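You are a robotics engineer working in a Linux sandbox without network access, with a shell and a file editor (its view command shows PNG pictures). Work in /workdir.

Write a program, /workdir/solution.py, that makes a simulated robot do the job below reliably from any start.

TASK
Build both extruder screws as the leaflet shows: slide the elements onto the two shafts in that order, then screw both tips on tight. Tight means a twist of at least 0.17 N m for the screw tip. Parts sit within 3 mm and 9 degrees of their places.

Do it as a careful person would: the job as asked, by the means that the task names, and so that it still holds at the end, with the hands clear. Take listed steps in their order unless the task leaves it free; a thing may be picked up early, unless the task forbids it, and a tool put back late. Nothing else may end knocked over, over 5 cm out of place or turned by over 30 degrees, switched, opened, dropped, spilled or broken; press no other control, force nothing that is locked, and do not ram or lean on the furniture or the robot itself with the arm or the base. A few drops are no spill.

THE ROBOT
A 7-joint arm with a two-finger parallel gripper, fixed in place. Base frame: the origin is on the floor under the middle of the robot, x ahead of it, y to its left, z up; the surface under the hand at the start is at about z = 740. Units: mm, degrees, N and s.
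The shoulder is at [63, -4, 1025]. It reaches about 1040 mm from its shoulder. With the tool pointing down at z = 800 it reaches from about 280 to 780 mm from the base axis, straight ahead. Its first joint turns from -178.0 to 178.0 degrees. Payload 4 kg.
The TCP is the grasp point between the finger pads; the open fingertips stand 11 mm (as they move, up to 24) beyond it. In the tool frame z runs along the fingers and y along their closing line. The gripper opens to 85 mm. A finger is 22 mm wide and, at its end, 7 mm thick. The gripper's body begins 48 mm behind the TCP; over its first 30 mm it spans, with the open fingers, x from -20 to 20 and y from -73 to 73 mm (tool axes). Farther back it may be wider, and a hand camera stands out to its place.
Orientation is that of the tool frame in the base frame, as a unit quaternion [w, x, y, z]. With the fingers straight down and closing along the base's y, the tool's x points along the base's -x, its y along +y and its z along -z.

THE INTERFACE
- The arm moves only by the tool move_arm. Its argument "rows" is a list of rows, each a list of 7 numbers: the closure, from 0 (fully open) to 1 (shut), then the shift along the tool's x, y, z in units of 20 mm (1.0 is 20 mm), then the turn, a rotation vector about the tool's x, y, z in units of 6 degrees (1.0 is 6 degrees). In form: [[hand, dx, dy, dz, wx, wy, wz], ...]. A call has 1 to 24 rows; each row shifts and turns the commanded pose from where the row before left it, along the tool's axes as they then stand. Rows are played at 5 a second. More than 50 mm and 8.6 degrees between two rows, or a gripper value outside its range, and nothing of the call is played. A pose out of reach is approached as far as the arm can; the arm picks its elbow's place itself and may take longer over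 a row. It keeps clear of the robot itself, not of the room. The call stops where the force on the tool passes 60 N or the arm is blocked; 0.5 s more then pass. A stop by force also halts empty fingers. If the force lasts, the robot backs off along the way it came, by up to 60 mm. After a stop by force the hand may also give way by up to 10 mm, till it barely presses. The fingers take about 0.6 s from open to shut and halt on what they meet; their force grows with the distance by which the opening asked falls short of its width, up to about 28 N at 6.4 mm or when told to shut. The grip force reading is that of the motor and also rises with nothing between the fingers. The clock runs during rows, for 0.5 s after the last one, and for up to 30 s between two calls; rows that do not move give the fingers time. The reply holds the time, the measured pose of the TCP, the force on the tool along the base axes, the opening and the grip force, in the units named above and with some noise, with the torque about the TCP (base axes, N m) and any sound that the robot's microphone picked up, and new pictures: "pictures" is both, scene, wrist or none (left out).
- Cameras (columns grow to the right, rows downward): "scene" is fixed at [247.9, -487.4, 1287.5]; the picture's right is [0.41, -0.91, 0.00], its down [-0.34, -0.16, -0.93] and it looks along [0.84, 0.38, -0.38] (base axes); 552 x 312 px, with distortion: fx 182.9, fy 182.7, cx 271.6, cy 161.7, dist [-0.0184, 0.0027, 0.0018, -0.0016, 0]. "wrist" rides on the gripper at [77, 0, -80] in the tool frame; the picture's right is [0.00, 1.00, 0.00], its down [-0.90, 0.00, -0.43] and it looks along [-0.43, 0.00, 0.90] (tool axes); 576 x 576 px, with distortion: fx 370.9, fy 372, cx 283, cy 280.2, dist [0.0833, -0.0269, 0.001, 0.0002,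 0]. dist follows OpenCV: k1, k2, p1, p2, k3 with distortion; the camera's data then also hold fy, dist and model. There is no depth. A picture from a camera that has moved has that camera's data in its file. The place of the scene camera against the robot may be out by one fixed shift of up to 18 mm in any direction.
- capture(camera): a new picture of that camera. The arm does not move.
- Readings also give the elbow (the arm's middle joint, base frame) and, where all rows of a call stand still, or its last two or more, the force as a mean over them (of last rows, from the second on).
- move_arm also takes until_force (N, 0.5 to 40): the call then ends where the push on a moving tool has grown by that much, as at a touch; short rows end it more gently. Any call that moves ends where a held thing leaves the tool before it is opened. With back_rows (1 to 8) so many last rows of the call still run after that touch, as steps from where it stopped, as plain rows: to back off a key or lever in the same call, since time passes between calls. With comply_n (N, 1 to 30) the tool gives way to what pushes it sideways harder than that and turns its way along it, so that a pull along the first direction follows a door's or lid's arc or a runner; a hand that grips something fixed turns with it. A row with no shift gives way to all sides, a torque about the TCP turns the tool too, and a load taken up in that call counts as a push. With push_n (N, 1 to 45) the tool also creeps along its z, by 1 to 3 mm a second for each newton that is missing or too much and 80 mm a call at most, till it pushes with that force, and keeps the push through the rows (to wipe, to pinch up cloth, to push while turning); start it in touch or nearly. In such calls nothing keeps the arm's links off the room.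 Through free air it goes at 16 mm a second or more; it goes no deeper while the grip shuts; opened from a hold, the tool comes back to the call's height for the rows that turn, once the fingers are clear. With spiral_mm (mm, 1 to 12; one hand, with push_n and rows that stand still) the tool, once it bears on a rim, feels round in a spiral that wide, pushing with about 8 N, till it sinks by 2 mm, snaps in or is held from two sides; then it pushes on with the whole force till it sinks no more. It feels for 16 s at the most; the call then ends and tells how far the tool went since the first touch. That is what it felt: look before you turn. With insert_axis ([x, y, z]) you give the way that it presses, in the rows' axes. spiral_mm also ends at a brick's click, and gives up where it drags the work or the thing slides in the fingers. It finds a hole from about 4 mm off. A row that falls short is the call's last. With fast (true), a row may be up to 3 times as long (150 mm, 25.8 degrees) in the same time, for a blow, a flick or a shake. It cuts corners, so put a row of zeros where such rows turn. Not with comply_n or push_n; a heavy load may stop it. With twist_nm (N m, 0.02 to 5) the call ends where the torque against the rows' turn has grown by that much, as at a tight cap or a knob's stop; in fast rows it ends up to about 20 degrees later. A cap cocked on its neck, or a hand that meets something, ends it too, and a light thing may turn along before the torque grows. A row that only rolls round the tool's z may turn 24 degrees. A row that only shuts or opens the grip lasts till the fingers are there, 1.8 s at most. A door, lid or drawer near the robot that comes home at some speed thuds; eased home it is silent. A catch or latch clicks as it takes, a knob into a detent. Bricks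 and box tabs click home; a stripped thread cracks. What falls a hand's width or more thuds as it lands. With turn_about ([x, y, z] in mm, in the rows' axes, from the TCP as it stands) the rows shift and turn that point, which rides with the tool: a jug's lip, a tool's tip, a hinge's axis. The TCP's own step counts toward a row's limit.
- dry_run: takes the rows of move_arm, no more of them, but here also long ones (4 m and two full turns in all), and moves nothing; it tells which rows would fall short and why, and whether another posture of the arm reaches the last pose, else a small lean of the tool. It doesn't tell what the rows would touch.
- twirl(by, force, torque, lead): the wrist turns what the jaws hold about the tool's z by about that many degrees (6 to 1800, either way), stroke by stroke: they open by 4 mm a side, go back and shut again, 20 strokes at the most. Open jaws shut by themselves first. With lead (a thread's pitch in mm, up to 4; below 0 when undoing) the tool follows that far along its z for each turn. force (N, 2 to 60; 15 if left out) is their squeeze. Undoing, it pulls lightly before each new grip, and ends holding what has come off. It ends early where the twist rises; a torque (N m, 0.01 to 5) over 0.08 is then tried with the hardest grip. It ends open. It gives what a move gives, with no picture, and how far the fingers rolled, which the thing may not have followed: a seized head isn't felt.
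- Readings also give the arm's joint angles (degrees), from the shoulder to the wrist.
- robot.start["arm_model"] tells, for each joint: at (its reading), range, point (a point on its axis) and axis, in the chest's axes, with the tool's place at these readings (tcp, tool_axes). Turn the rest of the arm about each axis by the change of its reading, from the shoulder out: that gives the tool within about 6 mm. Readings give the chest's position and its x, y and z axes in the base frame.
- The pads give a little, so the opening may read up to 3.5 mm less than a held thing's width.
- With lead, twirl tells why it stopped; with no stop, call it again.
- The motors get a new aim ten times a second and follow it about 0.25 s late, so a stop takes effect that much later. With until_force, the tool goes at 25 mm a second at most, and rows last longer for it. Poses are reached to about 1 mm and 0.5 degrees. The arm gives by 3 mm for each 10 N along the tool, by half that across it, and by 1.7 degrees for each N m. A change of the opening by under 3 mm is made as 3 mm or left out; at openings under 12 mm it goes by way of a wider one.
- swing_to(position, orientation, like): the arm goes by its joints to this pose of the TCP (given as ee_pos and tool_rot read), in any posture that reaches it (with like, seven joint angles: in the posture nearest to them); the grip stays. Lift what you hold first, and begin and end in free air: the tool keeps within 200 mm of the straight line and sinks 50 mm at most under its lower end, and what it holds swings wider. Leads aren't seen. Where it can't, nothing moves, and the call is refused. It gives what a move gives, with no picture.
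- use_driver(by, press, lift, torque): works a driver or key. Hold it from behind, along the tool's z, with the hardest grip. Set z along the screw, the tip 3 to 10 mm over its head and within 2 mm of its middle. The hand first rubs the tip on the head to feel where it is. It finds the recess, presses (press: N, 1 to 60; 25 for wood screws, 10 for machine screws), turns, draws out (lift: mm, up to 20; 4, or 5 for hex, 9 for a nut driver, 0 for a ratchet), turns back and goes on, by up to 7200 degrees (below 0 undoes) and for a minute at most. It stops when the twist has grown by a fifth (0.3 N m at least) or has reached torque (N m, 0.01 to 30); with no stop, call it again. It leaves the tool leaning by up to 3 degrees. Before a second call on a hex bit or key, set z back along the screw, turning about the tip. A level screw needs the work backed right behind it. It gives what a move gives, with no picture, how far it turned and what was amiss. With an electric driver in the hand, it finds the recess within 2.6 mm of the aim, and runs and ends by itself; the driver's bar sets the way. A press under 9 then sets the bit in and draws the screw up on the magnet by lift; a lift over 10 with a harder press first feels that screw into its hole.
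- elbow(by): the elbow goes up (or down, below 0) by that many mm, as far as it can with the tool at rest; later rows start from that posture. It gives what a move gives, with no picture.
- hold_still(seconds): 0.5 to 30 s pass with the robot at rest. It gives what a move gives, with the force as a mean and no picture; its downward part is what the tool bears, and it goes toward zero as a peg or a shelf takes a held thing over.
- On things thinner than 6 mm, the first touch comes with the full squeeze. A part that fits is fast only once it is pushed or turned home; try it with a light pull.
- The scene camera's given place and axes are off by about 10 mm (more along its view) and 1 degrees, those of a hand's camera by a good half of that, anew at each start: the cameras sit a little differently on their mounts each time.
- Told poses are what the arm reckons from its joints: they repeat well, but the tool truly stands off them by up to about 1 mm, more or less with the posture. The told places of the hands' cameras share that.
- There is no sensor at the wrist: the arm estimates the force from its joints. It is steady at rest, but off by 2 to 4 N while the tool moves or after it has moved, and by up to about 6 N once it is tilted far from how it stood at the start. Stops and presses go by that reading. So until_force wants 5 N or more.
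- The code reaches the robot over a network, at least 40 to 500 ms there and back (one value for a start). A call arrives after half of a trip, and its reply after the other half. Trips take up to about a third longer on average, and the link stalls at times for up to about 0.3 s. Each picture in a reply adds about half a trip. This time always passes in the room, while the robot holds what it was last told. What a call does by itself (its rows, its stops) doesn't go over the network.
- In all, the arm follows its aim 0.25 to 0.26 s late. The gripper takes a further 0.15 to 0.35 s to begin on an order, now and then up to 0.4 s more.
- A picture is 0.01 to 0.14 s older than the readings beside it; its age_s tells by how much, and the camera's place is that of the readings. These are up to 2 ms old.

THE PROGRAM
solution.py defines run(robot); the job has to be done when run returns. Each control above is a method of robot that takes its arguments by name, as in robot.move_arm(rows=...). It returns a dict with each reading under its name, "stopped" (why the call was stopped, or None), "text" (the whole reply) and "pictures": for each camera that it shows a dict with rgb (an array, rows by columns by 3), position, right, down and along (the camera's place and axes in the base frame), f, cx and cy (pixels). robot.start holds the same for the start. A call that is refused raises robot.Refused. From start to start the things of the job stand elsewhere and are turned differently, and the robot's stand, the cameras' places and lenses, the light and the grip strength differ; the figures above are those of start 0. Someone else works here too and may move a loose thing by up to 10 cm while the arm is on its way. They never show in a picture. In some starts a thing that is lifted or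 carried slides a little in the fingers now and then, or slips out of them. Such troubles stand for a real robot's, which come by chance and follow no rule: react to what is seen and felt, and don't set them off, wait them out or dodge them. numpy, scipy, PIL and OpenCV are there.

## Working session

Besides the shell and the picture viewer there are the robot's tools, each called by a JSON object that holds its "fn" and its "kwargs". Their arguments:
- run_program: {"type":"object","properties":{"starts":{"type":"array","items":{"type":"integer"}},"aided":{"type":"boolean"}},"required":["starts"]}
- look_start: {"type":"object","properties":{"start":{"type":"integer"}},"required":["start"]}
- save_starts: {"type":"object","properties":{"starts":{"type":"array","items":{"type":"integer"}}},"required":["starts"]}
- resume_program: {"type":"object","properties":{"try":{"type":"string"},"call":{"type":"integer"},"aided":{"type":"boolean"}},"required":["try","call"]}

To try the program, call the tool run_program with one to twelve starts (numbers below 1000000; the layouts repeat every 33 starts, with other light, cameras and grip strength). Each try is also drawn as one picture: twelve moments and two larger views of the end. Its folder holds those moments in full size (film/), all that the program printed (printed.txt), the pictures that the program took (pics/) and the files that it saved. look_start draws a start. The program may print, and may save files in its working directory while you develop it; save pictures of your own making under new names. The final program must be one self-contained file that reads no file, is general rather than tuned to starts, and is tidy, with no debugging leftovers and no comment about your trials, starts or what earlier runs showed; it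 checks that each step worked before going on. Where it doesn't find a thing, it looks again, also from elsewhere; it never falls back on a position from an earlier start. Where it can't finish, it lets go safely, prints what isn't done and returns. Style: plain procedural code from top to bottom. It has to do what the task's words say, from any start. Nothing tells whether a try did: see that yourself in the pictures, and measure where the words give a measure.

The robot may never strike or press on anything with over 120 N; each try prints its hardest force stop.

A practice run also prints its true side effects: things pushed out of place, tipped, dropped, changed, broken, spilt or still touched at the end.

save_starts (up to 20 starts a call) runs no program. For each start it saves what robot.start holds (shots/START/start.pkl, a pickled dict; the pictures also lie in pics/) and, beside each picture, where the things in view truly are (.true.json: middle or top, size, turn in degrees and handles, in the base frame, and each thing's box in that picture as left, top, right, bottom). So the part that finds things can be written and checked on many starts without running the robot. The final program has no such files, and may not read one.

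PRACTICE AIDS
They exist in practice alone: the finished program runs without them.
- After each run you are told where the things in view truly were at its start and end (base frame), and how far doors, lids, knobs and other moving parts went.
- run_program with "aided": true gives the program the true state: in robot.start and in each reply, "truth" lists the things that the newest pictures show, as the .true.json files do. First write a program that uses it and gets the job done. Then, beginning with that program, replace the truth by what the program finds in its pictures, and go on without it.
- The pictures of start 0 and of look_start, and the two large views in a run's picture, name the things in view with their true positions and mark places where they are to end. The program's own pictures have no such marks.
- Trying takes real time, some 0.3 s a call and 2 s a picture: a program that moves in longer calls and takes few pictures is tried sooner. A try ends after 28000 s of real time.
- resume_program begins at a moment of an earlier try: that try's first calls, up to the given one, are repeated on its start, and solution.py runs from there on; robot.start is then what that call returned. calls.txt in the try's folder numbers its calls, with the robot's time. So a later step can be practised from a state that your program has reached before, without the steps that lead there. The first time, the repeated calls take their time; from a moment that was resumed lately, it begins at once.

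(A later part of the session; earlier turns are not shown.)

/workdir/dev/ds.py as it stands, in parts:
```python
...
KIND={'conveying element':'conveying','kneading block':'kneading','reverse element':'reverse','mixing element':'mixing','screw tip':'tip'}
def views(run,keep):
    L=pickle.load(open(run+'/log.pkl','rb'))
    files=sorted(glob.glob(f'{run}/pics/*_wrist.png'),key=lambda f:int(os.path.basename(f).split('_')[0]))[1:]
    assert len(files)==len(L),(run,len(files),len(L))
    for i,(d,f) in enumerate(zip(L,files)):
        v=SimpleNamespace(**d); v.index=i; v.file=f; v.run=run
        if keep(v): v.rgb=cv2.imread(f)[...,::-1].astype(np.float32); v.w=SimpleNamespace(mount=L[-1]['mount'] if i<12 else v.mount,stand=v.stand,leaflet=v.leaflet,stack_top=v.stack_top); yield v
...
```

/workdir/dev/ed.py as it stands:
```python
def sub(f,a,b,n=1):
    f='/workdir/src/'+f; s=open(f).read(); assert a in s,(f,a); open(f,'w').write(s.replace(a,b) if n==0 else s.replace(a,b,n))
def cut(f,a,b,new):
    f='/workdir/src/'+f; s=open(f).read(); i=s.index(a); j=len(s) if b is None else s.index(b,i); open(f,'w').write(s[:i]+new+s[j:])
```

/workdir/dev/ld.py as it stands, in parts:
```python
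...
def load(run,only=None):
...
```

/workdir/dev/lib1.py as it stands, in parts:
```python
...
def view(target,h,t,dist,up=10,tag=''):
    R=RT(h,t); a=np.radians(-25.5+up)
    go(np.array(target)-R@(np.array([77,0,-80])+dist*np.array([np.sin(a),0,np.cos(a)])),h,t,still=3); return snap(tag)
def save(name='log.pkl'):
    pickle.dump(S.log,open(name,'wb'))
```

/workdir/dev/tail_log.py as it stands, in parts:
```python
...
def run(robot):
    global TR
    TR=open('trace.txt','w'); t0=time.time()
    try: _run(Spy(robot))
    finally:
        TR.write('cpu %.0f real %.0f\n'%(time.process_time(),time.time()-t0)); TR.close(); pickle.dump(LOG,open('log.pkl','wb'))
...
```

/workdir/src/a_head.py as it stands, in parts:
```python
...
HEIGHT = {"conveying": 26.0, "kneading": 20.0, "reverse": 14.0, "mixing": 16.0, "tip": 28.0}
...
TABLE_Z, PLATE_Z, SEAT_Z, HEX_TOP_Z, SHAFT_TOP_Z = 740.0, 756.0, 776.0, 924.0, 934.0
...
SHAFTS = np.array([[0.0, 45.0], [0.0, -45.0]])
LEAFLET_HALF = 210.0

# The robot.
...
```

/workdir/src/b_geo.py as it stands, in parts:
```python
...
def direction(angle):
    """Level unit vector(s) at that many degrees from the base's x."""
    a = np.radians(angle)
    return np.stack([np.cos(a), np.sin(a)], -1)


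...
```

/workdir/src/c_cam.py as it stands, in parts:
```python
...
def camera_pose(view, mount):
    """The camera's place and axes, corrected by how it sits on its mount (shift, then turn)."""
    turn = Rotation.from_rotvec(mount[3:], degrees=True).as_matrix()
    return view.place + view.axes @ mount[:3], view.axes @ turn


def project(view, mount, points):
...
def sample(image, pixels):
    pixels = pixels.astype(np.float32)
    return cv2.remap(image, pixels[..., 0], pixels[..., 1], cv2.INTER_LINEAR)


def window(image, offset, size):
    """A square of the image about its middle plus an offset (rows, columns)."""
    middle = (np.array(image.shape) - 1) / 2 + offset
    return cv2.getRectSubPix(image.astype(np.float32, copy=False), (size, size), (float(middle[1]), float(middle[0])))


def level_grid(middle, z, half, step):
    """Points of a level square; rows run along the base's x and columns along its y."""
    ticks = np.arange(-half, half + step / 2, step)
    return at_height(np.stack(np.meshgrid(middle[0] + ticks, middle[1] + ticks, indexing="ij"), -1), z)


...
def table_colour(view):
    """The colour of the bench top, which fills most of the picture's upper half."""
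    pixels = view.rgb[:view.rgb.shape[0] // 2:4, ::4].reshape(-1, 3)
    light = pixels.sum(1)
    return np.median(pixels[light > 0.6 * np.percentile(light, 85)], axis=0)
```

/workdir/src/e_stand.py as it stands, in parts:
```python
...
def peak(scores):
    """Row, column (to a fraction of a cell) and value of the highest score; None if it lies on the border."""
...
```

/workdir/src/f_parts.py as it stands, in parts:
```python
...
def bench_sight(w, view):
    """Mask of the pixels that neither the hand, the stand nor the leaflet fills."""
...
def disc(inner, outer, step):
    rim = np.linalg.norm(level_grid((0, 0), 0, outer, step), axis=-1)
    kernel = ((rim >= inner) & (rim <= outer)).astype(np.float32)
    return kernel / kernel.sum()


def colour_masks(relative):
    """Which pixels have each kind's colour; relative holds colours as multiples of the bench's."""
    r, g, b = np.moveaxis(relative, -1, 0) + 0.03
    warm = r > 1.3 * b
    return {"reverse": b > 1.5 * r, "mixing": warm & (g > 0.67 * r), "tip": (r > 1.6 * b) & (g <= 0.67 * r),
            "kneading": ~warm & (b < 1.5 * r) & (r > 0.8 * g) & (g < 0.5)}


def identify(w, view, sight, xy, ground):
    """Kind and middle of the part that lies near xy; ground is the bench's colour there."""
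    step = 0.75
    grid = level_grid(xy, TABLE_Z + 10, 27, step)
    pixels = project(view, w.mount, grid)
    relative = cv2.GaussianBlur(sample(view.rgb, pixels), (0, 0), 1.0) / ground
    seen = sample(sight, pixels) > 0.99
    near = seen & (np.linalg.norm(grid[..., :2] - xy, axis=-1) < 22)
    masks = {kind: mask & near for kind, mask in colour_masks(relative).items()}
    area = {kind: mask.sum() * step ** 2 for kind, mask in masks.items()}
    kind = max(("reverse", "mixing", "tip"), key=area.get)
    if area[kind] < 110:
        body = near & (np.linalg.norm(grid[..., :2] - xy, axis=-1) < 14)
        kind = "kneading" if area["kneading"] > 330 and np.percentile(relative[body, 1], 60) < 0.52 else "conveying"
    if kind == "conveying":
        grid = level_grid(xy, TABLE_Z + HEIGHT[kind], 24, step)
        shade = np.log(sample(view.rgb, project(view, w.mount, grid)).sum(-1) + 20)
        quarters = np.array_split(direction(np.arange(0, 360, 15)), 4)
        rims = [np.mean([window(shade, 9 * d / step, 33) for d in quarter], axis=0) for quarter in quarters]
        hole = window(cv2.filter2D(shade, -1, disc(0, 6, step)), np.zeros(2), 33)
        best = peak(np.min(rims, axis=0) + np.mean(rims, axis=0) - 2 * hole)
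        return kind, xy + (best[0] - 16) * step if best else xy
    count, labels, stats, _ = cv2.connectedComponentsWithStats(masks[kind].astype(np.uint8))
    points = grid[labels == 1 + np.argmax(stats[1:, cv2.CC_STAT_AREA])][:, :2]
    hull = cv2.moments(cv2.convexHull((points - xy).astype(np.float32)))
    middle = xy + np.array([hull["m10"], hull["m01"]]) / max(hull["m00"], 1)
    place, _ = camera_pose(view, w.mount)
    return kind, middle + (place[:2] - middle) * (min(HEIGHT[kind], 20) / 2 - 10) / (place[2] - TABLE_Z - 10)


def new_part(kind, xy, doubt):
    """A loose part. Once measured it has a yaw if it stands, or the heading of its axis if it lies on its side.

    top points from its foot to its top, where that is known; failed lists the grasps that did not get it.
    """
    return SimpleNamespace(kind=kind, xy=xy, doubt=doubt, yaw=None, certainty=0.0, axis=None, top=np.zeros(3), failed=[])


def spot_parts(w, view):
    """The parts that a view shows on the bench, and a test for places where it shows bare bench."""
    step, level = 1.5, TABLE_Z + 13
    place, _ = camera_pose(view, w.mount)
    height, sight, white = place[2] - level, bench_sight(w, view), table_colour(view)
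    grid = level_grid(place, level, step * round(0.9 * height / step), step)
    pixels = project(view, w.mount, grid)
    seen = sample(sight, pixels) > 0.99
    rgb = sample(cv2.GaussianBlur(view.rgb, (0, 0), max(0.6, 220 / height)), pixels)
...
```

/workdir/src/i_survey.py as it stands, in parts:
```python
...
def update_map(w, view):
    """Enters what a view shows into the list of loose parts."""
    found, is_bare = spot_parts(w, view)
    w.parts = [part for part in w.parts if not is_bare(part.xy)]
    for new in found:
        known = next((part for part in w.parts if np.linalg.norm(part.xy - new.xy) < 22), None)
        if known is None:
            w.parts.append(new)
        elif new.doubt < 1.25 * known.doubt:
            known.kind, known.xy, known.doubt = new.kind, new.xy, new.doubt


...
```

```bash
cd /workdir && cat dev/tail_log.py dev/mk.sh dev/ld.py dev/t42.py dev/t43.py dev/e_lay2.py dev/post.py dev/ed.py; ls runs | tail -20; df -h /workdir | tail -1
```

```text
import pickle,sys,time
LOG=[]; T0=time.time()
KIND={'conveying element':'conveying','kneading block':'kneading','reverse element':'reverse','mixing element':'mixing','screw tip':'tip'}
def _tag(skip=('g','follow','move','take_view','<module>','run','_run','_tag','wrapped')):
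    f=sys._getframe(1); tag=[]
    while f and len(tag)<3:
        if f.f_code.co_name not in skip: tag.append(f.f_code.co_name)
        f=f.f_back
    return tag
class Spy:
    def __init__(s,robot): s.r=robot; s.start=robot.start; s.Refused=robot.Refused; s.truth=robot.start.get('truth'); s.n=0
    def __getattr__(s,name):
        f=getattr(s.r,name)
        def g(**kw):
            r=f(**kw); s.n+=1
            if r.get('truth') is not None: s.truth=r['truth']
            if name!='capture':
                ex=[l for l in r['text'].split('\n') if l.split(':')[0] not in ('time','ee_pos','tool_rot','ft_force','ft_torque','width','gripper_force','joint angles','elbow','chest position','chest axes',"joints allow a turn about the tool's z of",'mean force')]
                R=measured_axes(r)
                TR.write('%d %s %s t%s r%.1f %s h%.0f t%.0f F%s Tz%s w%s g%s j%s %s %s %s\n'%(s.n,'' if name=='move_arm' else name,'<'.join(_tag()[:2]),r.get('time'),time.time()-T0,r.get('ee_pos'),np.degrees(np.arctan2(R[0,1],-R[1,1])),np.degrees(np.arctan2(R[2,0],-R[2,2])),r.get('ft_force'),r.get('ft_torque')[2],r.get('width'),r.get('gripper_force'),np.round(r.get('joint angles',[0])).astype(int).tolist(),{k:v for k,v in kw.items() if k not in('rows','position','orientation','like')} or '',r.get('stopped') or '',(ex or '') if name!='elbow' else ''))
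                if {'screw_tip','start_thread'}&set(_tag()) and s.truth: TR.write('      tip %s\n'%[(t['yaw'],t['centre'][2]) for t in s.truth if t['name']=='screw tip' and np.linalg.norm(np.array(t['centre'])-r['ee_pos'])<45])
                pass; TR.flush()
            return r
        return g
_take_view=take_view
def take_view(w):
    v=_take_view(w); d=dict(vars(v)); d['rgb']=None
    d.update(tag=_tag(),truth=w.robot.truth,n=w.robot.n,mount=np.array(w.mount),stand=w.stand,leaflet=w.leaflet,stack_top=list(w.stack_top),joints=w.reading['joint angles'],heading=w.heading,tilt=w.tilt,calls=[])
    near=[(KIND[t['name']],t['centre'],t['yaw'],t['tilt']) for t in w.robot.truth or [] if t['name'] in KIND and np.linalg.norm(np.array(t['centre'])-v.tcp)<45]
    TR.write('%d VIEW %d %s %s\n'%(w.robot.n,len(LOG),'<'.join(d['tag'][:2]),near or ''))
    LOG.append(d); v.index=len(LOG)-1; v.truth=w.robot.truth; return v
def spy_on(name,show=lambda a,r:''):
    f=globals()[name]
    def wrapped(*a,**k):
        r=f(*a,**k); TR.write('   # %s %s\n'%(name,show(a,r))); return r
    globals()[name]=wrapped
def _g(o): return o and 'h%.0f t%.0f->%.0f back%.1f cost%.1f direct%d'%(o.heading,o.tilt,o.release_tilt,o.back,o.cost,o.direct)
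spy_on('choose_part',lambda a,r:'%s %s doubt%.1f %s'%(a[1],np.round(r[0].xy),r[0].doubt,_g(r[1])))
spy_on('pick',lambda a,r:_g(r))
spy_on('survey',lambda a,r:'%s %s %s'%(np.round(a[0].stand,1),np.round(a[0].mount,2),sorted(p.kind[0] for p in a[0].parts)))
spy_on('fit_part',lambda a,r:'%s %s DONE'%a[1:])
_run=run
def run(robot):
    global TR
    TR=open('trace.txt','w'); t0=time.time()
    try: _run(Spy(robot))
    finally:
        TR.write('cpu %.0f real %.0f\n'%(time.process_time(),time.time()-t0)); TR.close(); pickle.dump(LOG,open('log.pkl','wb'))
_measure_part=measure_part
def measure_part(w,view,kind,xy,foot_z,reach):
    r=_measure_part(w,view,kind,xy,foot_z,reach)
    LOG[view.index]['calls'].append((kind,np.array(xy),foot_z,reach))
    T=[t for t in view.truth or [] if t['name'] in KIND and np.linalg.norm(t['centre'][:2]-xy)<18 and abs(t['foot_top_z'][0]-foot_z)<20]
    TR.write('   # measure %s %s z%.1f -> %s  TRUE %s\n'%(kind,np.round(xy,1),foot_z,r and '%s yaw%.1f c%.2f s%.2f'%(np.round(r.xy,1),r.yaw,r.certainty,r.bore),[(KIND[t['name']],t['centre'],t['yaw'],t['tilt']) for t in T]))
    return r
spy_on('new_foot_on_shaft',lambda a,r:'%s seat%.0f'%(r,a[0].stack_top[a[3]]))
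spy_on('measure_lying',lambda a,r:'%s'%(r,))
spy_on('start_thread',lambda a,r:r)
spy_on('slide_down',lambda a,r:'%s seat%.0f foot%s shafts%s'%(r,a[0].stack_top[a[2]],np.round(held_foot(a[0],a[1]),1),np.round(a[0].shafts[a[2]],1)))
spy_on('is_upside_down',lambda a,r:r)
#!/bin/bash
cd /workdir; cat src/[a-z]_*.py dev/tail_log.py "$@" > solution.py; python3 -m py_compile solution.py && python3 -m pyflakes solution.py 2>/dev/null | head
import pickle,glob,sys,json,os
sys.path.insert(0,'/workdir/dev'); from mont import mont
import numpy as np
np.set_printoptions(suppress=True,linewidth=200)
def source(): return ''.join(open(f).read() for f in sorted(glob.glob('/workdir/src/[a-z]_*.py')))
exec(source())
def load(run,only=None):
    files=sorted(glob.glob(f'{run}/pics/*_wrist.png'),key=lambda f:int(os.path.basename(f).split('_')[0]))[1:]
    if os.path.exists(f'{run}/log.pkl'):
        L=pickle.load(open(f'{run}/log.pkl','rb')); out=[]
        files=files[-len(L):] if len(files)>len(L) else files
        for i,(d,f) in enumerate(zip(L,files)):
            v=SimpleNamespace(**d); v.file=f; v.index=i
            if only is None or only(v): v.rgb=cv2.imread(f)[...,::-1].astype(np.float32); out.append(v)
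        return out
    s=int(run.split('start')[1]); d=pickle.load(open(f'/workdir/shots/{s}/start.pkl','rb')); v0=make_view(d['pictures']['wrist'],d)
    out=[]
    for f in files:
        j=json.load(open(f[:-3]+'json')); j['rgb']=cv2.imread(f)[...,::-1]
        v=make_view(j,d); v.tool=v.axes@v0.axes.T@v0.tool; v.tcp=v.place-v.tool@((v0.place-v0.tcp)@v0.tool); v.truth=None; out.append(v)
    return out
def bgr(a,g=1): return (255*np.clip(a[...,::-1]/255,0,1)**g).astype(np.uint8).copy()
from ds import *
from multiprocessing import Pool
def one(run):
    L=pickle.load(open(run+'/log.pkl','rb')); lf=[d['leaflet'] for d in L if d['leaflet'] is not None]
    msg='%s leaflet first %s last %s'%(run,np.round(lf[0]) if lf else None,L[-1]['leaflet'] is not None); out=[]; n=0
    for v in views(run,lambda v:v.stand is not None and v.tag[0] in('look_from_above','look_along','pick') and 'look_at_shafts' not in v.tag and v.tcp[2]>950):
        v.w.leaflet=lf[0] if lf else None; v.w.stand=L[-1]['stand']
        for p in spot_parts(v.w,v)[0]:
            T=[t for t in v.truth if t['name'] in KIND and np.linalg.norm(t['centre'][:2]-p.xy)<20 and t['centre'][2]<790]; n+=1
            if not T or KIND[T[0]['name']]!=p.kind: out.append((run,v.index,v.tag[1],p.kind,p.xy.round(),round(p.doubt,1),T and (T[0]['name'],T[0]['tilt'])))
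    return msg,n,out
R=Pool(8).map(one,sum([sorted(glob.glob(a)) for a in sys.argv[1:]],[]))
for m,n,out in R:
    print(m,n,len(out))
    for o in out[:7]: print('     ',*o[1:])
pickle.dump(sum([r[2] for r in R],[]),open('dev/false.pkl','wb'))
from ds import *
F=pickle.load(open('dev/false.pkl','rb')); rng=np.random.default_rng(1)
F=[f for f in F if f[5]<3]; print(len(F))
seen=set(); G=[]
for f in F:
    k=(f[0][-7:],f[3],round(f[4][0]/90),round(f[4][1]/90))
    if k not in seen: seen.add(k); G.append(f)
print(len(G)); ims=[]
for run in sorted({f[0] for f in G}):
    idx={f[1] for f in G if f[0]==run}
    for v in views(run,lambda v:v.index in idx):
        for f in G:
            if f[0]==run and f[1]==v.index:
                im=bgr(sample(v.rgb,project(v,v.w.mount,level_grid(f[4],753,50,.8))),.8)
                cv2.putText(im,'%s %s'%(f[3][:4],f[6] and '%s%d'%(f[6][0][:4],f[6][1]) or ''),(2,12),0,.42,(0,0,255),1); cv2.putText(im,'%s %d,%d'%(run[-2:],*f[4]),(2,122),0,.42,(0,0,255),1); ims.append(im)
ims=ims[:70]
while len(ims)%10: ims.append(ims[0]*0)
cv2.imwrite('dev/o.png',np.vstack([np.hstack(ims[i:i+10]) for i in range(0,len(ims),10)]))

_survey=survey
def survey(w,first_view):
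    global choose_grasp, all_round
    _survey(w,first_view); rng=np.random.default_rng(int(abs(first_view.rgb.mean())*100))
    _cg,_all=choose_grasp,all_round
    def choose_grasp(w,part,tables):
        O=[o for t in (-32.,52.) for o in clear_grasps(w,part,_all(part.xy),t,0.,2*RADIUS[part.kind])]
        for o in O: o.release_tilt=o.tilt+(90 if o.tilt<0 else -90)
        return min(O,key=lambda o:o.cost,default=None)
    def all_round(xy): return azimuth(xy)+np.array([rng.uniform(-100,100)])
    for kind in ['conveying','kneading','tip','reverse','mixing','kneading','conveying']:
        c=[(p,choose_grasp(w,p,{})) for p in w.parts if p.kind==kind and not getattr(p,'laid',0)]
        c=[x for x in c if x[1] and x[1].cost<6]
        if not c: continue
        part,g=min(c,key=lambda x:np.linalg.norm(x[0].xy-[480,0]))
        g=pick(w,part,g,{})
        if not g or not is_held(w,g): continue
        if set_aside(w,g): w.parts[-1].laid=1; TR.write('   # LAID %s %s\n'%(kind,w.parts[-1].xy.round()))
    choose_grasp,all_round=_cg,_all
    w.parts=[]; TR.write('   # HARNESS END\n')
    _survey(w,look_from_above(w,w.stand))
import sys,re,glob,numpy as np
for r in sum([sorted(glob.glob(a)) for a in sys.argv[1:]],[]):
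    L=[l for l in open(r+'/trace.txt') if ' j[' in l]; J=np.array([eval(re.search(r' j(\[.*?\])',l).group(1)) for l in L])
    print(r[5:],'j2max',J[:,1].max(),'|j3|',np.abs(J[:,2]).max(),'|j5|',np.abs(J[:,4]).max(),'j6',J[:,5].min(),J[:,5].max(),'|j7|',np.abs(J[:,6]).max(),'unreach',sum('out of reach' in l for l in L),'blocked',sum('blocked' in l for l in L),'thud',sum('thud' in l for l in L))
    if J[:,5].min()<0:
        i=np.argmax(J[:,5]<0)
        for l in L[i-1:i+1]: print('    ',re.sub(r' F\[.*? g\S+','',l)[:150].rstrip())
def sub(f,a,b,n=1):
    f='/workdir/src/'+f; s=open(f).read(); assert a in s,(f,a); open(f,'w').write(s.replace(a,b) if n==0 else s.replace(a,b,n))
def cut(f,a,b,new):
    f='/workdir/src/'+f; s=open(f).read(); i=s.index(a); j=len(s) if b is None else s.index(b,i); open(f,'w').write(s[:i]+new+s[j:])
027_start0
027_start10
027_start17
027_start23
028_start6
029_start6
030_start6
031_start6
032_start11
032_start12
032_start13
032_start14
032_start16
032_start18
033_start11
033_start12
033_start13
033_start19
033_start21
033_start22
/dev/vda        252G  3.9G   78G   5% /
```

```bash
cd /workdir && cat dev/ds.py; time python3 dev/t42.py 'runs/026_*' 'runs/033_start19' 'runs/033_start11'
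```

```text
from ld import *
KIND={'conveying element':'conveying','kneading block':'kneading','reverse element':'reverse','mixing element':'mixing','screw tip':'tip'}
def views(run,keep):
    L=pickle.load(open(run+'/log.pkl','rb'))
    files=sorted(glob.glob(f'{run}/pics/*_wrist.png'),key=lambda f:int(os.path.basename(f).split('_')[0]))[1:]
    assert len(files)==len(L),(run,len(files),len(L))
    for i,(d,f) in enumerate(zip(L,files)):
        v=SimpleNamespace(**d); v.index=i; v.file=f; v.run=run
        if keep(v): v.rgb=cv2.imread(f)[...,::-1].astype(np.float32); v.w=SimpleNamespace(mount=L[-1]['mount'] if i<12 else v.mount,stand=v.stand,leaflet=v.leaflet,stack_top=v.stack_top); yield v
def cases(runs):
    for run in runs:
        for v in views(run,lambda v:v.calls or (v.tag[0] in('thread_element','screw_tip') and v.tcp[2]>985)):
            if v.calls:
                kind,xy,z,reach=v.calls[0][:4]; phase='hand' if z>800 else 'hover' if v.tcp[2]>950 else 'near'
            else: xy=v.tcp[:2]; z=v.tcp[2]-27; phase='shaft'; kind=None
            T=[t for t in v.truth or [] if t['name'] in KIND and np.linalg.norm(t['centre'][:2]-xy)<18 and abs(t['foot_top_z'][0]-z)<20]
            if T:
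                t=T[0]; yield SimpleNamespace(v=v,kind=KIND[t['name']],phase=phase,guess=xy if phase!='shaft' else np.array(t['centre'][:2]),z=z,xy=np.array(t['centre'][:2]),yaw=t['yaw'],tz=t['foot_top_z'][0],tilt=t['tilt'])
RUNS=['runs/018_start10']+sorted(glob.glob('runs/022_*'))
runs/026_start0 leaflet first [792.  29.  -1.] last True 135 0
runs/026_start1 leaflet first [832. -51.   0.] last True 139 0
runs/026_start2 leaflet first [799. -97.   5.] last True 166 4
      3 survey conveying [496. 298.] 3.4 []
      4 survey kneading [ 492. -300.] 2.6 ('conveying element', 0)
      21 fit_part conveying [821. 110.] 5.7 []
      36 fit_part conveying [ 682. -181.] 2.7 []
runs/026_start25 leaflet first [806.  69.   0.] last True 176 2
      19 fit_part conveying [ 644. -268.] 4.2 ('kneading block', 0)
      49 fit_part conveying [997. -97.] 2.1 []
runs/026_start28 leaflet first [854. -40.   4.] last True 153 6
      25 fit_part conveying [902. 173.] 4.3 []
      55 choose_part mixing [364. 651.] 1.8 []
      55 choose_part mixing [396. 651.] 1.8 []
      55 choose_part mixing [456. 651.] 1.8 []
      55 choose_part mixing [526. 651.] 1.9 []
      55 choose_part mixing [572. 651.] 2.3 []
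runs/026_start3 leaflet first [799. 101.  -3.] last True 146 1
      2 survey conveying [414.   5.] 5.6 ('kneading block', 0)
runs/026_start4 leaflet first [780. 144.  -1.] last True 152 1
      66 fit_part conveying [837. 354.] 5.4 []
runs/026_start5 leaflet first [791. 177.  -5.] last True 151 2
      4 survey kneading [436. -52.] 2.5 ('conveying element', 0)
      29 fit_part conveying [699.  31.] 7.3 []
runs/026_start6 leaflet first [860. -49.  -0.] last True 152 4
      1 survey kneading [ 409. -306.] 2.5 ('conveying element', 0)
      4 survey conveying [609. 236.] 2.5 []
      5 survey kneading [ 490. -312.] 1.8 ('conveying element', 0)
      39 fit_part conveying [906. 161.] 5.5 []
runs/026_start7 leaflet first [ 844. -115.    2.] last True 156 2
      53 fit_part conveying [865.  96.] 5.3 []
      59 fit_part conveying [ 696. -303.] 5.6 []
runs/026_start8 leaflet first [820.  19.   0.] last True 154 0
runs/026_start9 leaflet first [854. -96.   3.] last True 146 2
      7 survey conveying [509.  43.] 4.8 []
      77 fit_part conveying [887. 116.] 4.2 []
runs/033_start19 leaflet first [743. -18.   3.] last False 363 35
      37 survey conveying [ 430. -148.] 3.7 []
      37 survey conveying [441. 178.] 5.2 []
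      56 fit_part mixing [ 523. -245.] 1.3 ('kneading block', 142)
      77 fit_part mixing [ 522. -245.] 1.0 ('kneading block', 142)
      83 fit_part mixing [ 522. -245.] 1.0 ('kneading block', 142)
      84 choose_part mixing [ 520. -246.] 1.6 ('kneading block', 142)
      85 choose_part mixing [ 521. -246.] 2.2 ('kneading block', 142)
runs/033_start11 leaflet first [797.  23.  -2.] last False 298 9
      27 survey kneading [248. 137.] 5.5 []
      27 survey conveying [450. 280.] 6.3 ('kneading block', 90)
      29 survey kneading [575. 139.] 6.2 []
      30 survey kneading [398. -80.] 6.7 []
      33 survey conveying [ 704. -135.] 2.3 []
      34 survey reverse [639. -59.] 5.2 []
      34 survey conveying [641.  33.] 5.5 []
real	0m37.004s
user	1m5.363s
sys	0m3.365s
```

```bash
cd /workdir && cp -r src /tmp/src_bak2 && cat > dev/e1.py <<'EOF'
import sys; sys.path.insert(0,'/workdir/dev')
from ed import *
cut('f_parts.py','def identify(','def new_part(','''def find_bore(w, view, xy):
    """The middle of the darkest round hole in the top face of a conveying element near xy."""
    step = 0.75
    grid = level_grid(xy, TABLE_Z + HEIGHT["conveying"], 24, step)
    shade = np.log(sample(view.rgb, project(view, w.mount, grid)).sum(-1) + 20)
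    quarters = np.array_split(direction(np.arange(0, 360, 15)), 4)
    rims = [np.mean([window(shade, 9 * d / step, 33) for d in quarter], axis=0) for quarter in quarters]
    hole = window(cv2.filter2D(shade, -1, disc(0, 6, step)), np.zeros(2), 33)
    best = peak(np.min(rims, axis=0) + np.mean(rims, axis=0) - 2 * hole)
    return xy + (best[0] - 16) * step if best else xy


def identify(w, view, sight, xy, ground, others):
    """Kind and middle of the part near xy, leaving the others out; ground is the bench's colour there.

    The middle is None if what shows there is too long for a part.
    """
    grid = level_grid(xy, TABLE_Z + 10, 60, 1.0)
    pixels, points = project(view, w.mount, grid), grid[..., :2]
    relative = cv2.GaussianBlur(sample(view.rgb, pixels), (0, 0), 0.75) / ground
    free, near = sample(sight, pixels) > 0.99, np.linalg.norm(points - xy, axis=-1) < 22
    for other in others:
        free &= np.linalg.norm(points - other.xy, axis=-1) > 14
    masks = {kind: (mask & free).astype(np.uint8) for kind, mask in colour_masks(relative).items()}
    dark_face = cv2.morphologyEx(masks["kneading"], cv2.MORPH_OPEN, (disc(0, 5, 1.0) > 0).astype(np.uint8))
    kind = max(("reverse", "mixing", "tip"), key=lambda kind: masks[kind][near].sum())
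    if masks[kind][near].sum() < 110:
        kind = "kneading" if dark_face[near].sum() > 300 else "conveying"
    if kind == "conveying":
        return kind, find_bore(w, view, xy)
    _, labels = cv2.connectedComponents(masks[kind])
    patch = labels == np.argmax(np.bincount(labels[near & (labels > 0)]))
    length = max(cv2.minAreaRect(points[patch].astype(np.float32))[1])
    if length > 100:
        return kind, None
    hull = cv2.moments(cv2.convexHull((points[patch & (near | (length < 44))] - xy).astype(np.float32)))
    middle = xy + np.array([hull["m10"], hull["m01"]]) / max(hull["m00"], 1)
    place, _ = camera_pose(view, w.mount)
    return kind, middle + (place[:2] - middle) * (min(HEIGHT[kind], 20) / 2 - 10) / (place[2] - TABLE_Z - 10)


''')
cut('f_parts.py','def spot_parts(',None,'''def bench_map(w, view, sight, step):
    """A view as seen from straight above: its points, which are seen, which are busy and the ground's colour."""
    place, _ = camera_pose(view, w.mount)
    height, white = place[2] - PART_MIDDLE_Z, table_colour(view)
    grid = level_grid(place, PART_MIDDLE_Z, step * round(0.9 * height / step), step)
    pixels = project(view, w.mount, grid)
    seen = sample(sight, pixels) > 0.99
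    rgb = sample(cv2.GaussianBlur(view.rgb, (0, 0), max(0.6, 220 / height)), pixels)
    filled = np.where(seen[..., None], rgb, white)[::2, ::2].astype(np.uint8)
    ground = cv2.resize(cv2.medianBlur(filled, 27), rgb.shape[1::-1]).astype(np.float32) + 1
    tint, relative = np.log(ground / white), np.log((rgb + 2) / ground)
    is_bench = (np.ptp(tint, axis=-1) < 0.15) & (tint.mean(-1) > -0.7)
    slope = np.hypot(*np.gradient(np.log(rgb.mean(-1) + 8))) / step
    busy = (slope > 0.035) | (np.abs(relative.mean(-1)) > 0.33) | (np.ptp(relative, axis=-1) > 0.25) | ~is_bench
    busy = cv2.morphologyEx((busy & seen).astype(np.float32), cv2.MORPH_CLOSE, (disc(0, 3, step) > 0).astype(np.uint8))
    slant = np.linalg.norm(grid[..., :2] - place[:2], axis=-1) / height
    return SimpleNamespace(points=grid[..., :2], seen=seen, busy=busy * seen, ground=ground, height=height, slant=slant,
                           usable=is_bench & (slant < 0.8))


def spot_parts(w, view):
    """The parts that a view shows on the bench, and a test for places where it shows bare bench."""
    step, sight = 1.5, bench_sight(w, view)
    bench = bench_map(w, view, sight, step)

    def shares(mask):
        rings = [disc(0, 10.5, step), disc(0, 18, step), disc(25.5, 33, step)]
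        return np.array([cv2.filter2D(mask.astype(np.float32), -1, ring, borderType=cv2.BORDER_CONSTANT) for ring in rings])

    seen, parts = shares(bench.seen), []
    bare = (seen[0] > 0.8) & (shares(bench.busy)[0] < 0.3 * seen[0])
    # The second round finds parts that touch those of the first.
    for _ in range(2):
        core, body, around = shares(bench.busy) / (seen + 1e-3)
        score = core * seen[0] + body * seen[1] - around
        tops = (score == cv2.dilate(score, np.ones((21, 21), np.uint8))) & (core > 0.75) & (body > 0.42) & (around < 0.3)
        for i, j in zip(*np.nonzero(tops & bench.usable & (seen[1] > 0.8) & (seen[2] > 0.5))):
            kind, xy = identify(w, view, sight, bench.points[i, j], bench.ground[i, j], parts)
            if xy is not None and all(np.linalg.norm(xy - part.xy) > SAME_PLACE for part in parts):
                parts.append(new_part(kind, xy, bench.height / 400 + 2 * bench.slant[i, j] + 25 * (1 - seen[1, i, j])))
                bench.busy[np.linalg.norm(bench.points - xy, axis=-1) < 16] = 0

    def is_bare(xy):
        i, j = np.round((xy - bench.points[0, 0]) / step).astype(int)
        return 0 <= min(i, j) and max(i, j) < len(bare) and bare[i, j]

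    return parts, is_bare


''')
sub('a_head.py','LEAFLET_HALF = 210.0','LEAFLET_HALF = 210.0\nPART_MIDDLE_Z, SAME_PLACE = 753.0, 20.0')
sub('i_survey.py','new.xy) < 22), None)','new.xy) < SAME_PLACE), None)')
EOF
python3 dev/e1.py && time python3 dev/t42.py 'runs/026_*' 'runs/033_start19' 'runs/033_start11'
```

```text
runs/026_start0 leaflet first [792.  29.  -1.] last True 137 2
      21 fit_part conveying [ 768. -171.] 3.9 []
      25 fit_part conveying [597. 130.] 2.1 []
runs/026_start1 leaflet first [832. -51.   0.] last True 143 4
      4 survey conveying [ 603. -263.] 2.4 []
      7 survey conveying [ 511. -101.] 2.1 []
      9 survey conveying [ 751. -187.] 2.0 []
      51 fit_part conveying [ 774. -128.] 7.0 []
runs/026_start2 leaflet first [799. -97.   5.] last True 176 13
      1 survey conveying [ 487. -288.] 2.2 []
      3 survey conveying [496. 298.] 3.4 []
      4 survey conveying [ 498. -288.] 2.5 []
      4 survey conveying [ 679. -255.] 2.0 []
      9 survey conveying [ 683. -252.] 2.1 []
      9 survey conveying [ 686. -179.] 1.6 []
      11 survey conveying [ 499. -290.] 2.1 []
runs/026_start25 leaflet first [806.  69.   0.] last True 197 23
      2 survey conveying [440.  17.] 2.3 []
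      2 survey conveying [513.  37.] 2.2 []
      3 survey conveying [455.  13.] 2.5 []
      3 survey conveying [527.  33.] 2.2 []
      4 survey conveying [456.  -6.] 2.1 []
      4 survey conveying [ 514. -106.] 6.4 []
      4 survey conveying [ 594. -197.] 2.1 []
runs/026_start28 leaflet first [854. -40.   4.] last True 155 7
      1 survey conveying [ 528. -253.] 2.0 []
      7 survey conveying [576. -90.] 2.1 []
      10 survey conveying [583. -92.] 3.8 []
      11 survey conveying [ 537. -255.] 2.0 []
      17 fit_part conveying [ 765. -144.] 2.1 []
      25 fit_part conveying [902. 173.] 4.3 []
      43 fit_part conveying [570. -85.] 2.5 []
runs/026_start3 leaflet first [799. 101.  -3.] last True 156 11
      2 survey conveying [414.   5.] 5.6 ('kneading block', 0)
      3 survey conveying [472. 132.] 2.0 []
      3 survey conveying [691.  -4.] 2.4 []
      4 survey conveying [483. 113.] 2.0 []
      4 survey conveying [ 639. -238.] 2.4 []
      5 survey conveying [434. -10.] 2.4 []
      8 survey conveying [437.   6.] 2.0 []
runs/026_start4 leaflet first [780. 144.  -1.] last True 161 10
      1 survey conveying [479. -49.] 2.1 []
      4 survey conveying [623. -54.] 2.0 []
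      9 survey conveying [627. -49.] 2.2 []
      10 survey conveying [435. 271.] 2.2 []
      10 survey conveying [615.  18.] 1.9 []
      10 survey conveying [624. -44.] 2.3 []
      11 survey conveying [428. 264.] 2.2 []
runs/026_start5 leaflet first [791. 177.  -5.] last True 165 16
      1 survey conveying [437. -41.] 2.1 []
      2 survey conveying [479. 164.] 2.3 []
      3 survey conveying [486. 159.] 2.0 []
      4 survey kneading [436. -52.] 2.5 ('conveying element', 0)
      4 survey conveying [619. 395.] 2.3 []
      7 survey conveying [487. 154.] 1.5 []
      9 survey conveying [497. 145.] 2.2 []
runs/026_start6 leaflet first [860. -49.  -0.] last True 165 15
      1 survey kneading [ 409. -306.] 2.5 ('conveying element', 0)
      1 survey conveying [ 484. -294.] 2.3 []
      2 survey conveying [491.  32.] 1.9 []
      4 survey conveying [562. -95.] 1.7 ('kneading block', 0)
      4 survey conveying [609. 236.] 2.5 []
      5 survey conveying [ 428. -307.] 2.1 []
      7 survey conveying [ 568. -144.] 1.9 []
runs/026_start7 leaflet first [ 844. -115.    2.] last True 161 7
      2 survey conveying [541. -20.] 2.2 []
      9 survey conveying [566. -40.] 2.1 []
      10 survey conveying [561. -36.] 1.6 []
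      17 fit_part conveying [ 549. -337.] 2.1 []
      21 fit_part conveying [ 736. -125.] 3.4 []
      53 fit_part conveying [865.  96.] 5.3 []
      59 fit_part conveying [ 696. -303.] 5.6 []
runs/026_start8 leaflet first [820.  19.   0.] last True 170 16
      1 survey conveying [ 510. -227.] 2.1 []
      2 survey conveying [500. -18.] 2.4 []
      3 survey conveying [406. 207.] 2.2 []
      3 survey conveying [502.  64.] 2.0 []
      4 survey conveying [513.  44.] 2.7 []
      4 survey conveying [ 529. -228.] 2.4 []
      8 survey conveying [ 574. -176.] 2.8 []
runs/026_start9 leaflet first [854. -96.   3.] last True 158 15
      3 survey conveying [498.  59.] 1.9 []
      3 survey conveying [593.  48.] 3.7 []
      4 survey conveying [509.  39.] 1.9 []
      7 survey conveying [509.  43.] 4.8 []
      8 survey conveying [511.  34.] 2.2 []
      8 survey conveying [ 559. -197.] 1.8 []
      9 survey conveying [657. 166.] 2.3 []
runs/033_start19 leaflet first [743. -18.   3.] last False 387 27
      2 survey conveying [382.   1.] 2.5 []
      3 survey conveying [651.   5.] 2.2 []
      4 survey conveying [404. -18.] 2.4 []
      7 survey conveying [398. -12.] 1.7 []
      8 survey conveying [403. -20.] 2.0 []
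      10 survey conveying [403. -15.] 2.0 []
      11 survey conveying [ 446. -253.] 5.0 ('kneading block', 0)
runs/033_start11 leaflet first [797.  23.  -2.] last False 316 24
      4 survey conveying [ 550. -225.] 2.3 []
      9 survey conveying [515. -19.] 2.1 []
      11 survey conveying [ 556. -232.] 1.9 []
      16 survey conveying [ 707. -134.] 1.9 []
      18 survey kneading [ 553. -239.] 2.1 ('conveying element', 0)
      25 survey conveying [ 556. -229.] 2.1 []
      26 find_stand conveying [ 544. -226.] 2.1 []
real	1m3.574s
user	1m53.917s
sys	0m4.244s
```

```bash
cd /workdir && cat > dev/t44.py <<'EOF'
from ds import *
from multiprocessing import Pool
import ds,ld
def bore_score(w, view, xy):
    step = 0.75
    grid = level_grid(xy, TABLE_Z + HEIGHT["conveying"], 24, step)
    shade = np.log(sample(view.rgb, project(view, w.mount, grid)).sum(-1) + 20)
    quarters = np.array_split(direction(np.arange(0, 360, 15)), 4)
    rims = [np.mean([window(shade, 9 * d / step, 33) for d in quarter], axis=0) for quarter in quarters]
    hole = window(cv2.filter2D(shade, -1, disc(0, 6, step)), np.zeros(2), 33)
    best = peak(np.min(rims, axis=0) + np.mean(rims, axis=0) - 2 * hole)
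    return best[1] if best else -1
def one(run):
    L=pickle.load(open(run+'/log.pkl','rb')); lf=[d['leaflet'] for d in L if d['leaflet'] is not None]; out=[]
    for v in views(run,lambda v:v.index<30 and v.stand is not None and v.tag[0] in('look_from_above','look_along','pick') and 'look_at_shafts' not in v.tag and v.tcp[2]>950):
        v.w.leaflet=lf[0] if lf else None; v.w.stand=L[-1]['stand']
        for p in spot_parts(v.w,v)[0]:
            T=[t for t in v.truth if t['name'] in KIND and np.linalg.norm(t['centre'][:2]-p.xy)<12 and t['centre'][2]<790]
            if p.kind=='conveying': out.append((bool(T) and KIND[T[0]['name']]=='conveying',bore_score(v.w,v,p.xy),p.doubt))
    return out
R=np.array(sum(Pool(2).map(one,sum([sorted(glob.glob(a)) for a in sys.argv[1:]],[])),[]))
for k in (1,0): print(k,(R[:,0]==k).sum(),np.percentile(R[R[:,0]==k,1],[0,1,5,10,25,50,75,90,95,99,100]).round(2))
EOF
python3 dev/t44.py 'runs/026_*'
```

```text
1 506 [-1.   -1.    1.21  1.36  1.64  2.36  3.1   3.57  3.8   4.17  5.61]
0 128 [-1.   -1.   -1.   -1.    0.36  0.5   0.61  0.78  1.38  2.89  3.44]
```

```bash
cd /workdir && cat > dev/e1.py <<'EOF'
import sys; sys.path.insert(0,'/workdir/dev')
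from ed import *
sub('f_parts.py','''    """The middle of the darkest round hole in the top face of a conveying element near xy."""''','''    """The middle of the dark hole in the top face of a conveying element near xy, or None if none shows."""''')
sub('f_parts.py','''    return xy + (best[0] - 16) * step if best else xy
''','''    return xy + (best[0] - 16) * step if best and best[1] > 1.0 else None
''')
sub('f_parts.py','''    The middle is None if what shows there is too long for a part.
''','''    The middle is None where the look is not clear: steel with no bore in view, or a patch too long for a part.
''')
cut('f_parts.py','    # The second round finds','    def is_bare(xy):','''    # The second round finds parts that touch those of the first, and takes only those that show clearly.
    for first_round in (True, False):
        core, body, around = shares(bench.busy) / (seen + 1e-3)
        score = core * seen[0] + body * seen[1] - around
        tops = (score == cv2.dilate(score, np.ones((21, 21), np.uint8))) & (core > 0.75) & (body > 0.42) & (around < 0.3)
        for i, j in zip(*np.nonzero(tops & bench.usable & (seen[1] > 0.8) & (seen[2] > 0.5))):
            kind, xy = identify(w, view, sight, bench.points[i, j], bench.ground[i, j], parts)
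            doubt = bench.height / 400 + 2 * bench.slant[i, j] + 25 * (1 - seen[1, i, j])
            if xy is None and kind == "conveying" and first_round:
                xy, doubt = bench.points[i, j], doubt + 3
            if xy is not None and all(np.linalg.norm(xy - part.xy) > SAME_PLACE for part in parts):
                parts.append(new_part(kind, xy, doubt))
                bench.busy[np.linalg.norm(bench.points - xy, axis=-1) < 16] = 0

''')
EOF
python3 dev/e1.py && time python3 dev/t42.py 'runs/026_*' 'runs/033_start19' 'runs/033_start11'
```

```text
runs/026_start0 leaflet first [792.  29.  -1.] last True 135 0
runs/026_start1 leaflet first [832. -51.   0.] last True 139 0
runs/026_start2 leaflet first [799. -97.   5.] last True 166 3
      17 fit_part kneading [ 675. -194.] 2.0 ('conveying element', 0)
      21 fit_part conveying [833. 117.] 8.7 []
      36 fit_part conveying [ 682. -181.] 5.7 []
runs/026_start25 leaflet first [806.  69.   0.] last True 176 2
      35 fit_part kneading [ 507. -113.] 2.3 ('conveying element', 0)
      49 fit_part conveying [1004. -100.] 5.1 []
runs/026_start28 leaflet first [854. -40.   4.] last True 148 1
      25 fit_part conveying [902. 173.] 7.3 []
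runs/026_start3 leaflet first [799. 101.  -3.] last True 148 3
      2 survey conveying [414.   5.] 5.6 ('kneading block', 0)
      8 survey conveying [437.   6.] 2.0 []
      10 survey conveying [437.  11.] 2.2 []
runs/026_start4 leaflet first [780. 144.  -1.] last True 153 2
      10 survey conveying [435. 271.] 2.2 []
      66 fit_part conveying [837. 354.] 8.4 []
runs/026_start5 leaflet first [791. 177.  -5.] last True 151 2
      4 survey kneading [436. -52.] 2.5 ('conveying element', 0)
      29 fit_part conveying [699.  31.] 10.3 []
runs/026_start6 leaflet first [860. -49.  -0.] last True 153 4
      1 survey kneading [ 409. -306.] 2.5 ('conveying element', 0)
      4 survey conveying [562. -95.] 1.7 ('kneading block', 0)
      23 fit_part conveying [580. -84.] 4.8 []
      39 fit_part conveying [906. 161.] 8.5 []
runs/026_start7 leaflet first [ 844. -115.    2.] last True 156 2
      53 fit_part conveying [876.  96.] 8.3 []
      59 fit_part conveying [ 706. -314.] 8.6 []
runs/026_start8 leaflet first [820.  19.   0.] last True 155 1
      53 fit_part conveying [521. 166.] 2.0 []
runs/026_start9 leaflet first [854. -96.   3.] last True 147 3
      8 survey conveying [ 559. -197.] 1.8 []
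      55 fit_part conveying [ 544. -211.] 1.5 ('kneading block', 0)
      77 fit_part conveying [887. 116.] 7.2 []
runs/033_start19 leaflet first [743. -18.   3.] last False 366 10
      11 survey conveying [ 446. -253.] 5.0 ('kneading block', 0)
      90 choose_part conveying [181. 314.] 9.5 []
      96 fit_part mixing [386. 794.] 5.8 []
      102 choose_part conveying [580. 697.] 6.9 []
      109 fit_part conveying [1076.   28.] 8.9 []
      123 choose_part mixing [ 516. -249.] 2.5 ('kneading block', 142)
      127 choose_part mixing [532. 699.] 2.8 []
runs/033_start11 leaflet first [797.  23.  -2.] last False 300 11
      9 survey conveying [515. -19.] 2.1 []
      18 survey kneading [ 553. -239.] 2.1 ('conveying element', 0)
      27 survey conveying [450. 280.] 6.3 ('kneading block', 90)
      29 survey kneading [575. 139.] 6.2 []
      30 survey kneading [397. -80.] 6.7 []
      30 survey kneading [431. -72.] 7.2 []
      31 survey kneading [ 407. -210.] 7.2 []
real	1m1.810s
user	1m49.770s
sys	0m4.192s
```

```bash
cd /workdir && python3 dev/t42.py 'runs/026_*' > /dev/null && sed -i 's/F=\[f for f in F if f\[5\]<3\]/F=[f for f in F if f[5]<6]/; s/level_grid(f\[4\],753,50,.8)/level_grid(f[4],753,50,.6)/; s/len(ims)%10/len(ims)%7/; s/ims\[i:i+10\]) for i in range(0,len(ims),10)/ims[i:i+7]) for i in range(0,len(ims),7)/' dev/t43.py && python3 dev/t43.py
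```

```text
15
11
```

View /workdir/dev/o.png

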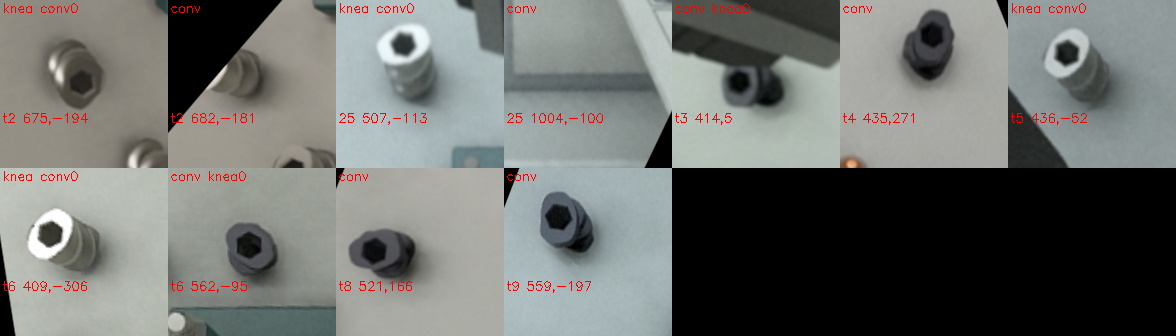

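```bash
cd /workdir && cat > dev/t45.py <<'EOF'
from ds import *
from multiprocessing import Pool
def feats(w, view, sight, xy, ground):
    grid = level_grid(xy, TABLE_Z + 10, 30, 1.0)
    pixels, points = project(view, w.mount, grid), grid[..., :2]
    relative = cv2.GaussianBlur(sample(view.rgb, pixels), (0, 0), 0.75) / ground
    free, near = sample(sight, pixels) > 0.99, np.linalg.norm(points - xy, axis=-1) < 22
    m=(colour_masks(relative)['kneading']&free).astype(np.uint8)
    f=cv2.morphologyEx(m, cv2.MORPH_OPEN, (disc(0, 5, 1.0) > 0).astype(np.uint8)).astype(bool)&near
    if f.sum()<30: return [f.sum(),0.9,0.5,0]
    r,g,b=relative[f].T
    core=np.linalg.norm(points - xy, axis=-1) < 12
    return [f.sum(),(b.mean()+.03)/(r.mean()+.03),np.median(g),np.percentile(relative[core&free,1],85) if (core&free).any() else 0]
_id=identify
def one(run):
    global identify
    L=pickle.load(open(run+'/log.pkl','rb')); lf=[d['leaflet'] for d in L if d['leaflet'] is not None]; out=[]
    import ld
    for v in views(run,lambda v:v.index<40 and v.stand is not None and v.tag[0] in('look_from_above','look_along','pick') and 'look_at_shafts' not in v.tag and v.tcp[2]>950):
        v.w.leaflet=lf[0] if lf else None; v.w.stand=L[-1]['stand']; done=[]
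        def idf(w,view,sight,xy,ground,*a):
            T=[t for t in v.truth if t['name'] in KIND and np.linalg.norm(t['centre'][:2]-xy)<14 and t['centre'][2]<790]
            if T and KIND[T[0]['name']] in('conveying','kneading') and T[0]['centre'] not in done:
                done.append(T[0]['centre']); out.append([KIND[T[0]['name']]=='kneading',*feats(w,view,sight,xy,ground),T[0]['tilt'],int(run.split('start')[1])])
            return _id(w,view,sight,xy,ground,*a)
        ld.identify=idf
        spot_parts(v.w,v)
    return out
R=np.array(sum(Pool(2).map(one,sum([sorted(glob.glob(a)) for a in sys.argv[1:]],[])),[]),float); np.save('dev/dark2.npy',R)
for k in (1,0):
    S=R[(R[:,0]==k)&(R[:,1]>=(0 if k else 150))]; print(k,len(S),(R[:,0]==k).sum())
    for c in (1,2,3,4): print('  ',np.percentile(S[:,c],[0,1,5,25,50,75,95,99,100]).round(2))
EOF
python3 dev/t45.py 'runs/026_*' 'runs/025_*' 'runs/027_*' 'runs/032_*' 'runs/033_*'
```

```text
1 1102 1102
   [156.   327.02 487.15 708.   765.   830.   905.   938.97 983.  ]
   [1.01 1.04 1.05 1.07 1.09 1.1  1.12 1.13 1.15]
   [0.1  0.12 0.15 0.17 0.2  0.25 0.33 0.37 0.38]
   [0.15 0.17 0.18 0.21 0.27 0.37 0.48 0.66 0.81]
0 169 1719
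   [150.  150.  150.  152.  156.  188.  296.  340.6 356. ]
   [0.9  0.91 0.92 0.94 0.95 0.97 0.99 1.01 1.01]
   [0.06 0.11 0.14 0.24 0.28 0.33 0.37 0.38 0.39]
   [0.55 0.58 0.6  0.65 0.7  1.13 1.53 1.8  1.82]
```

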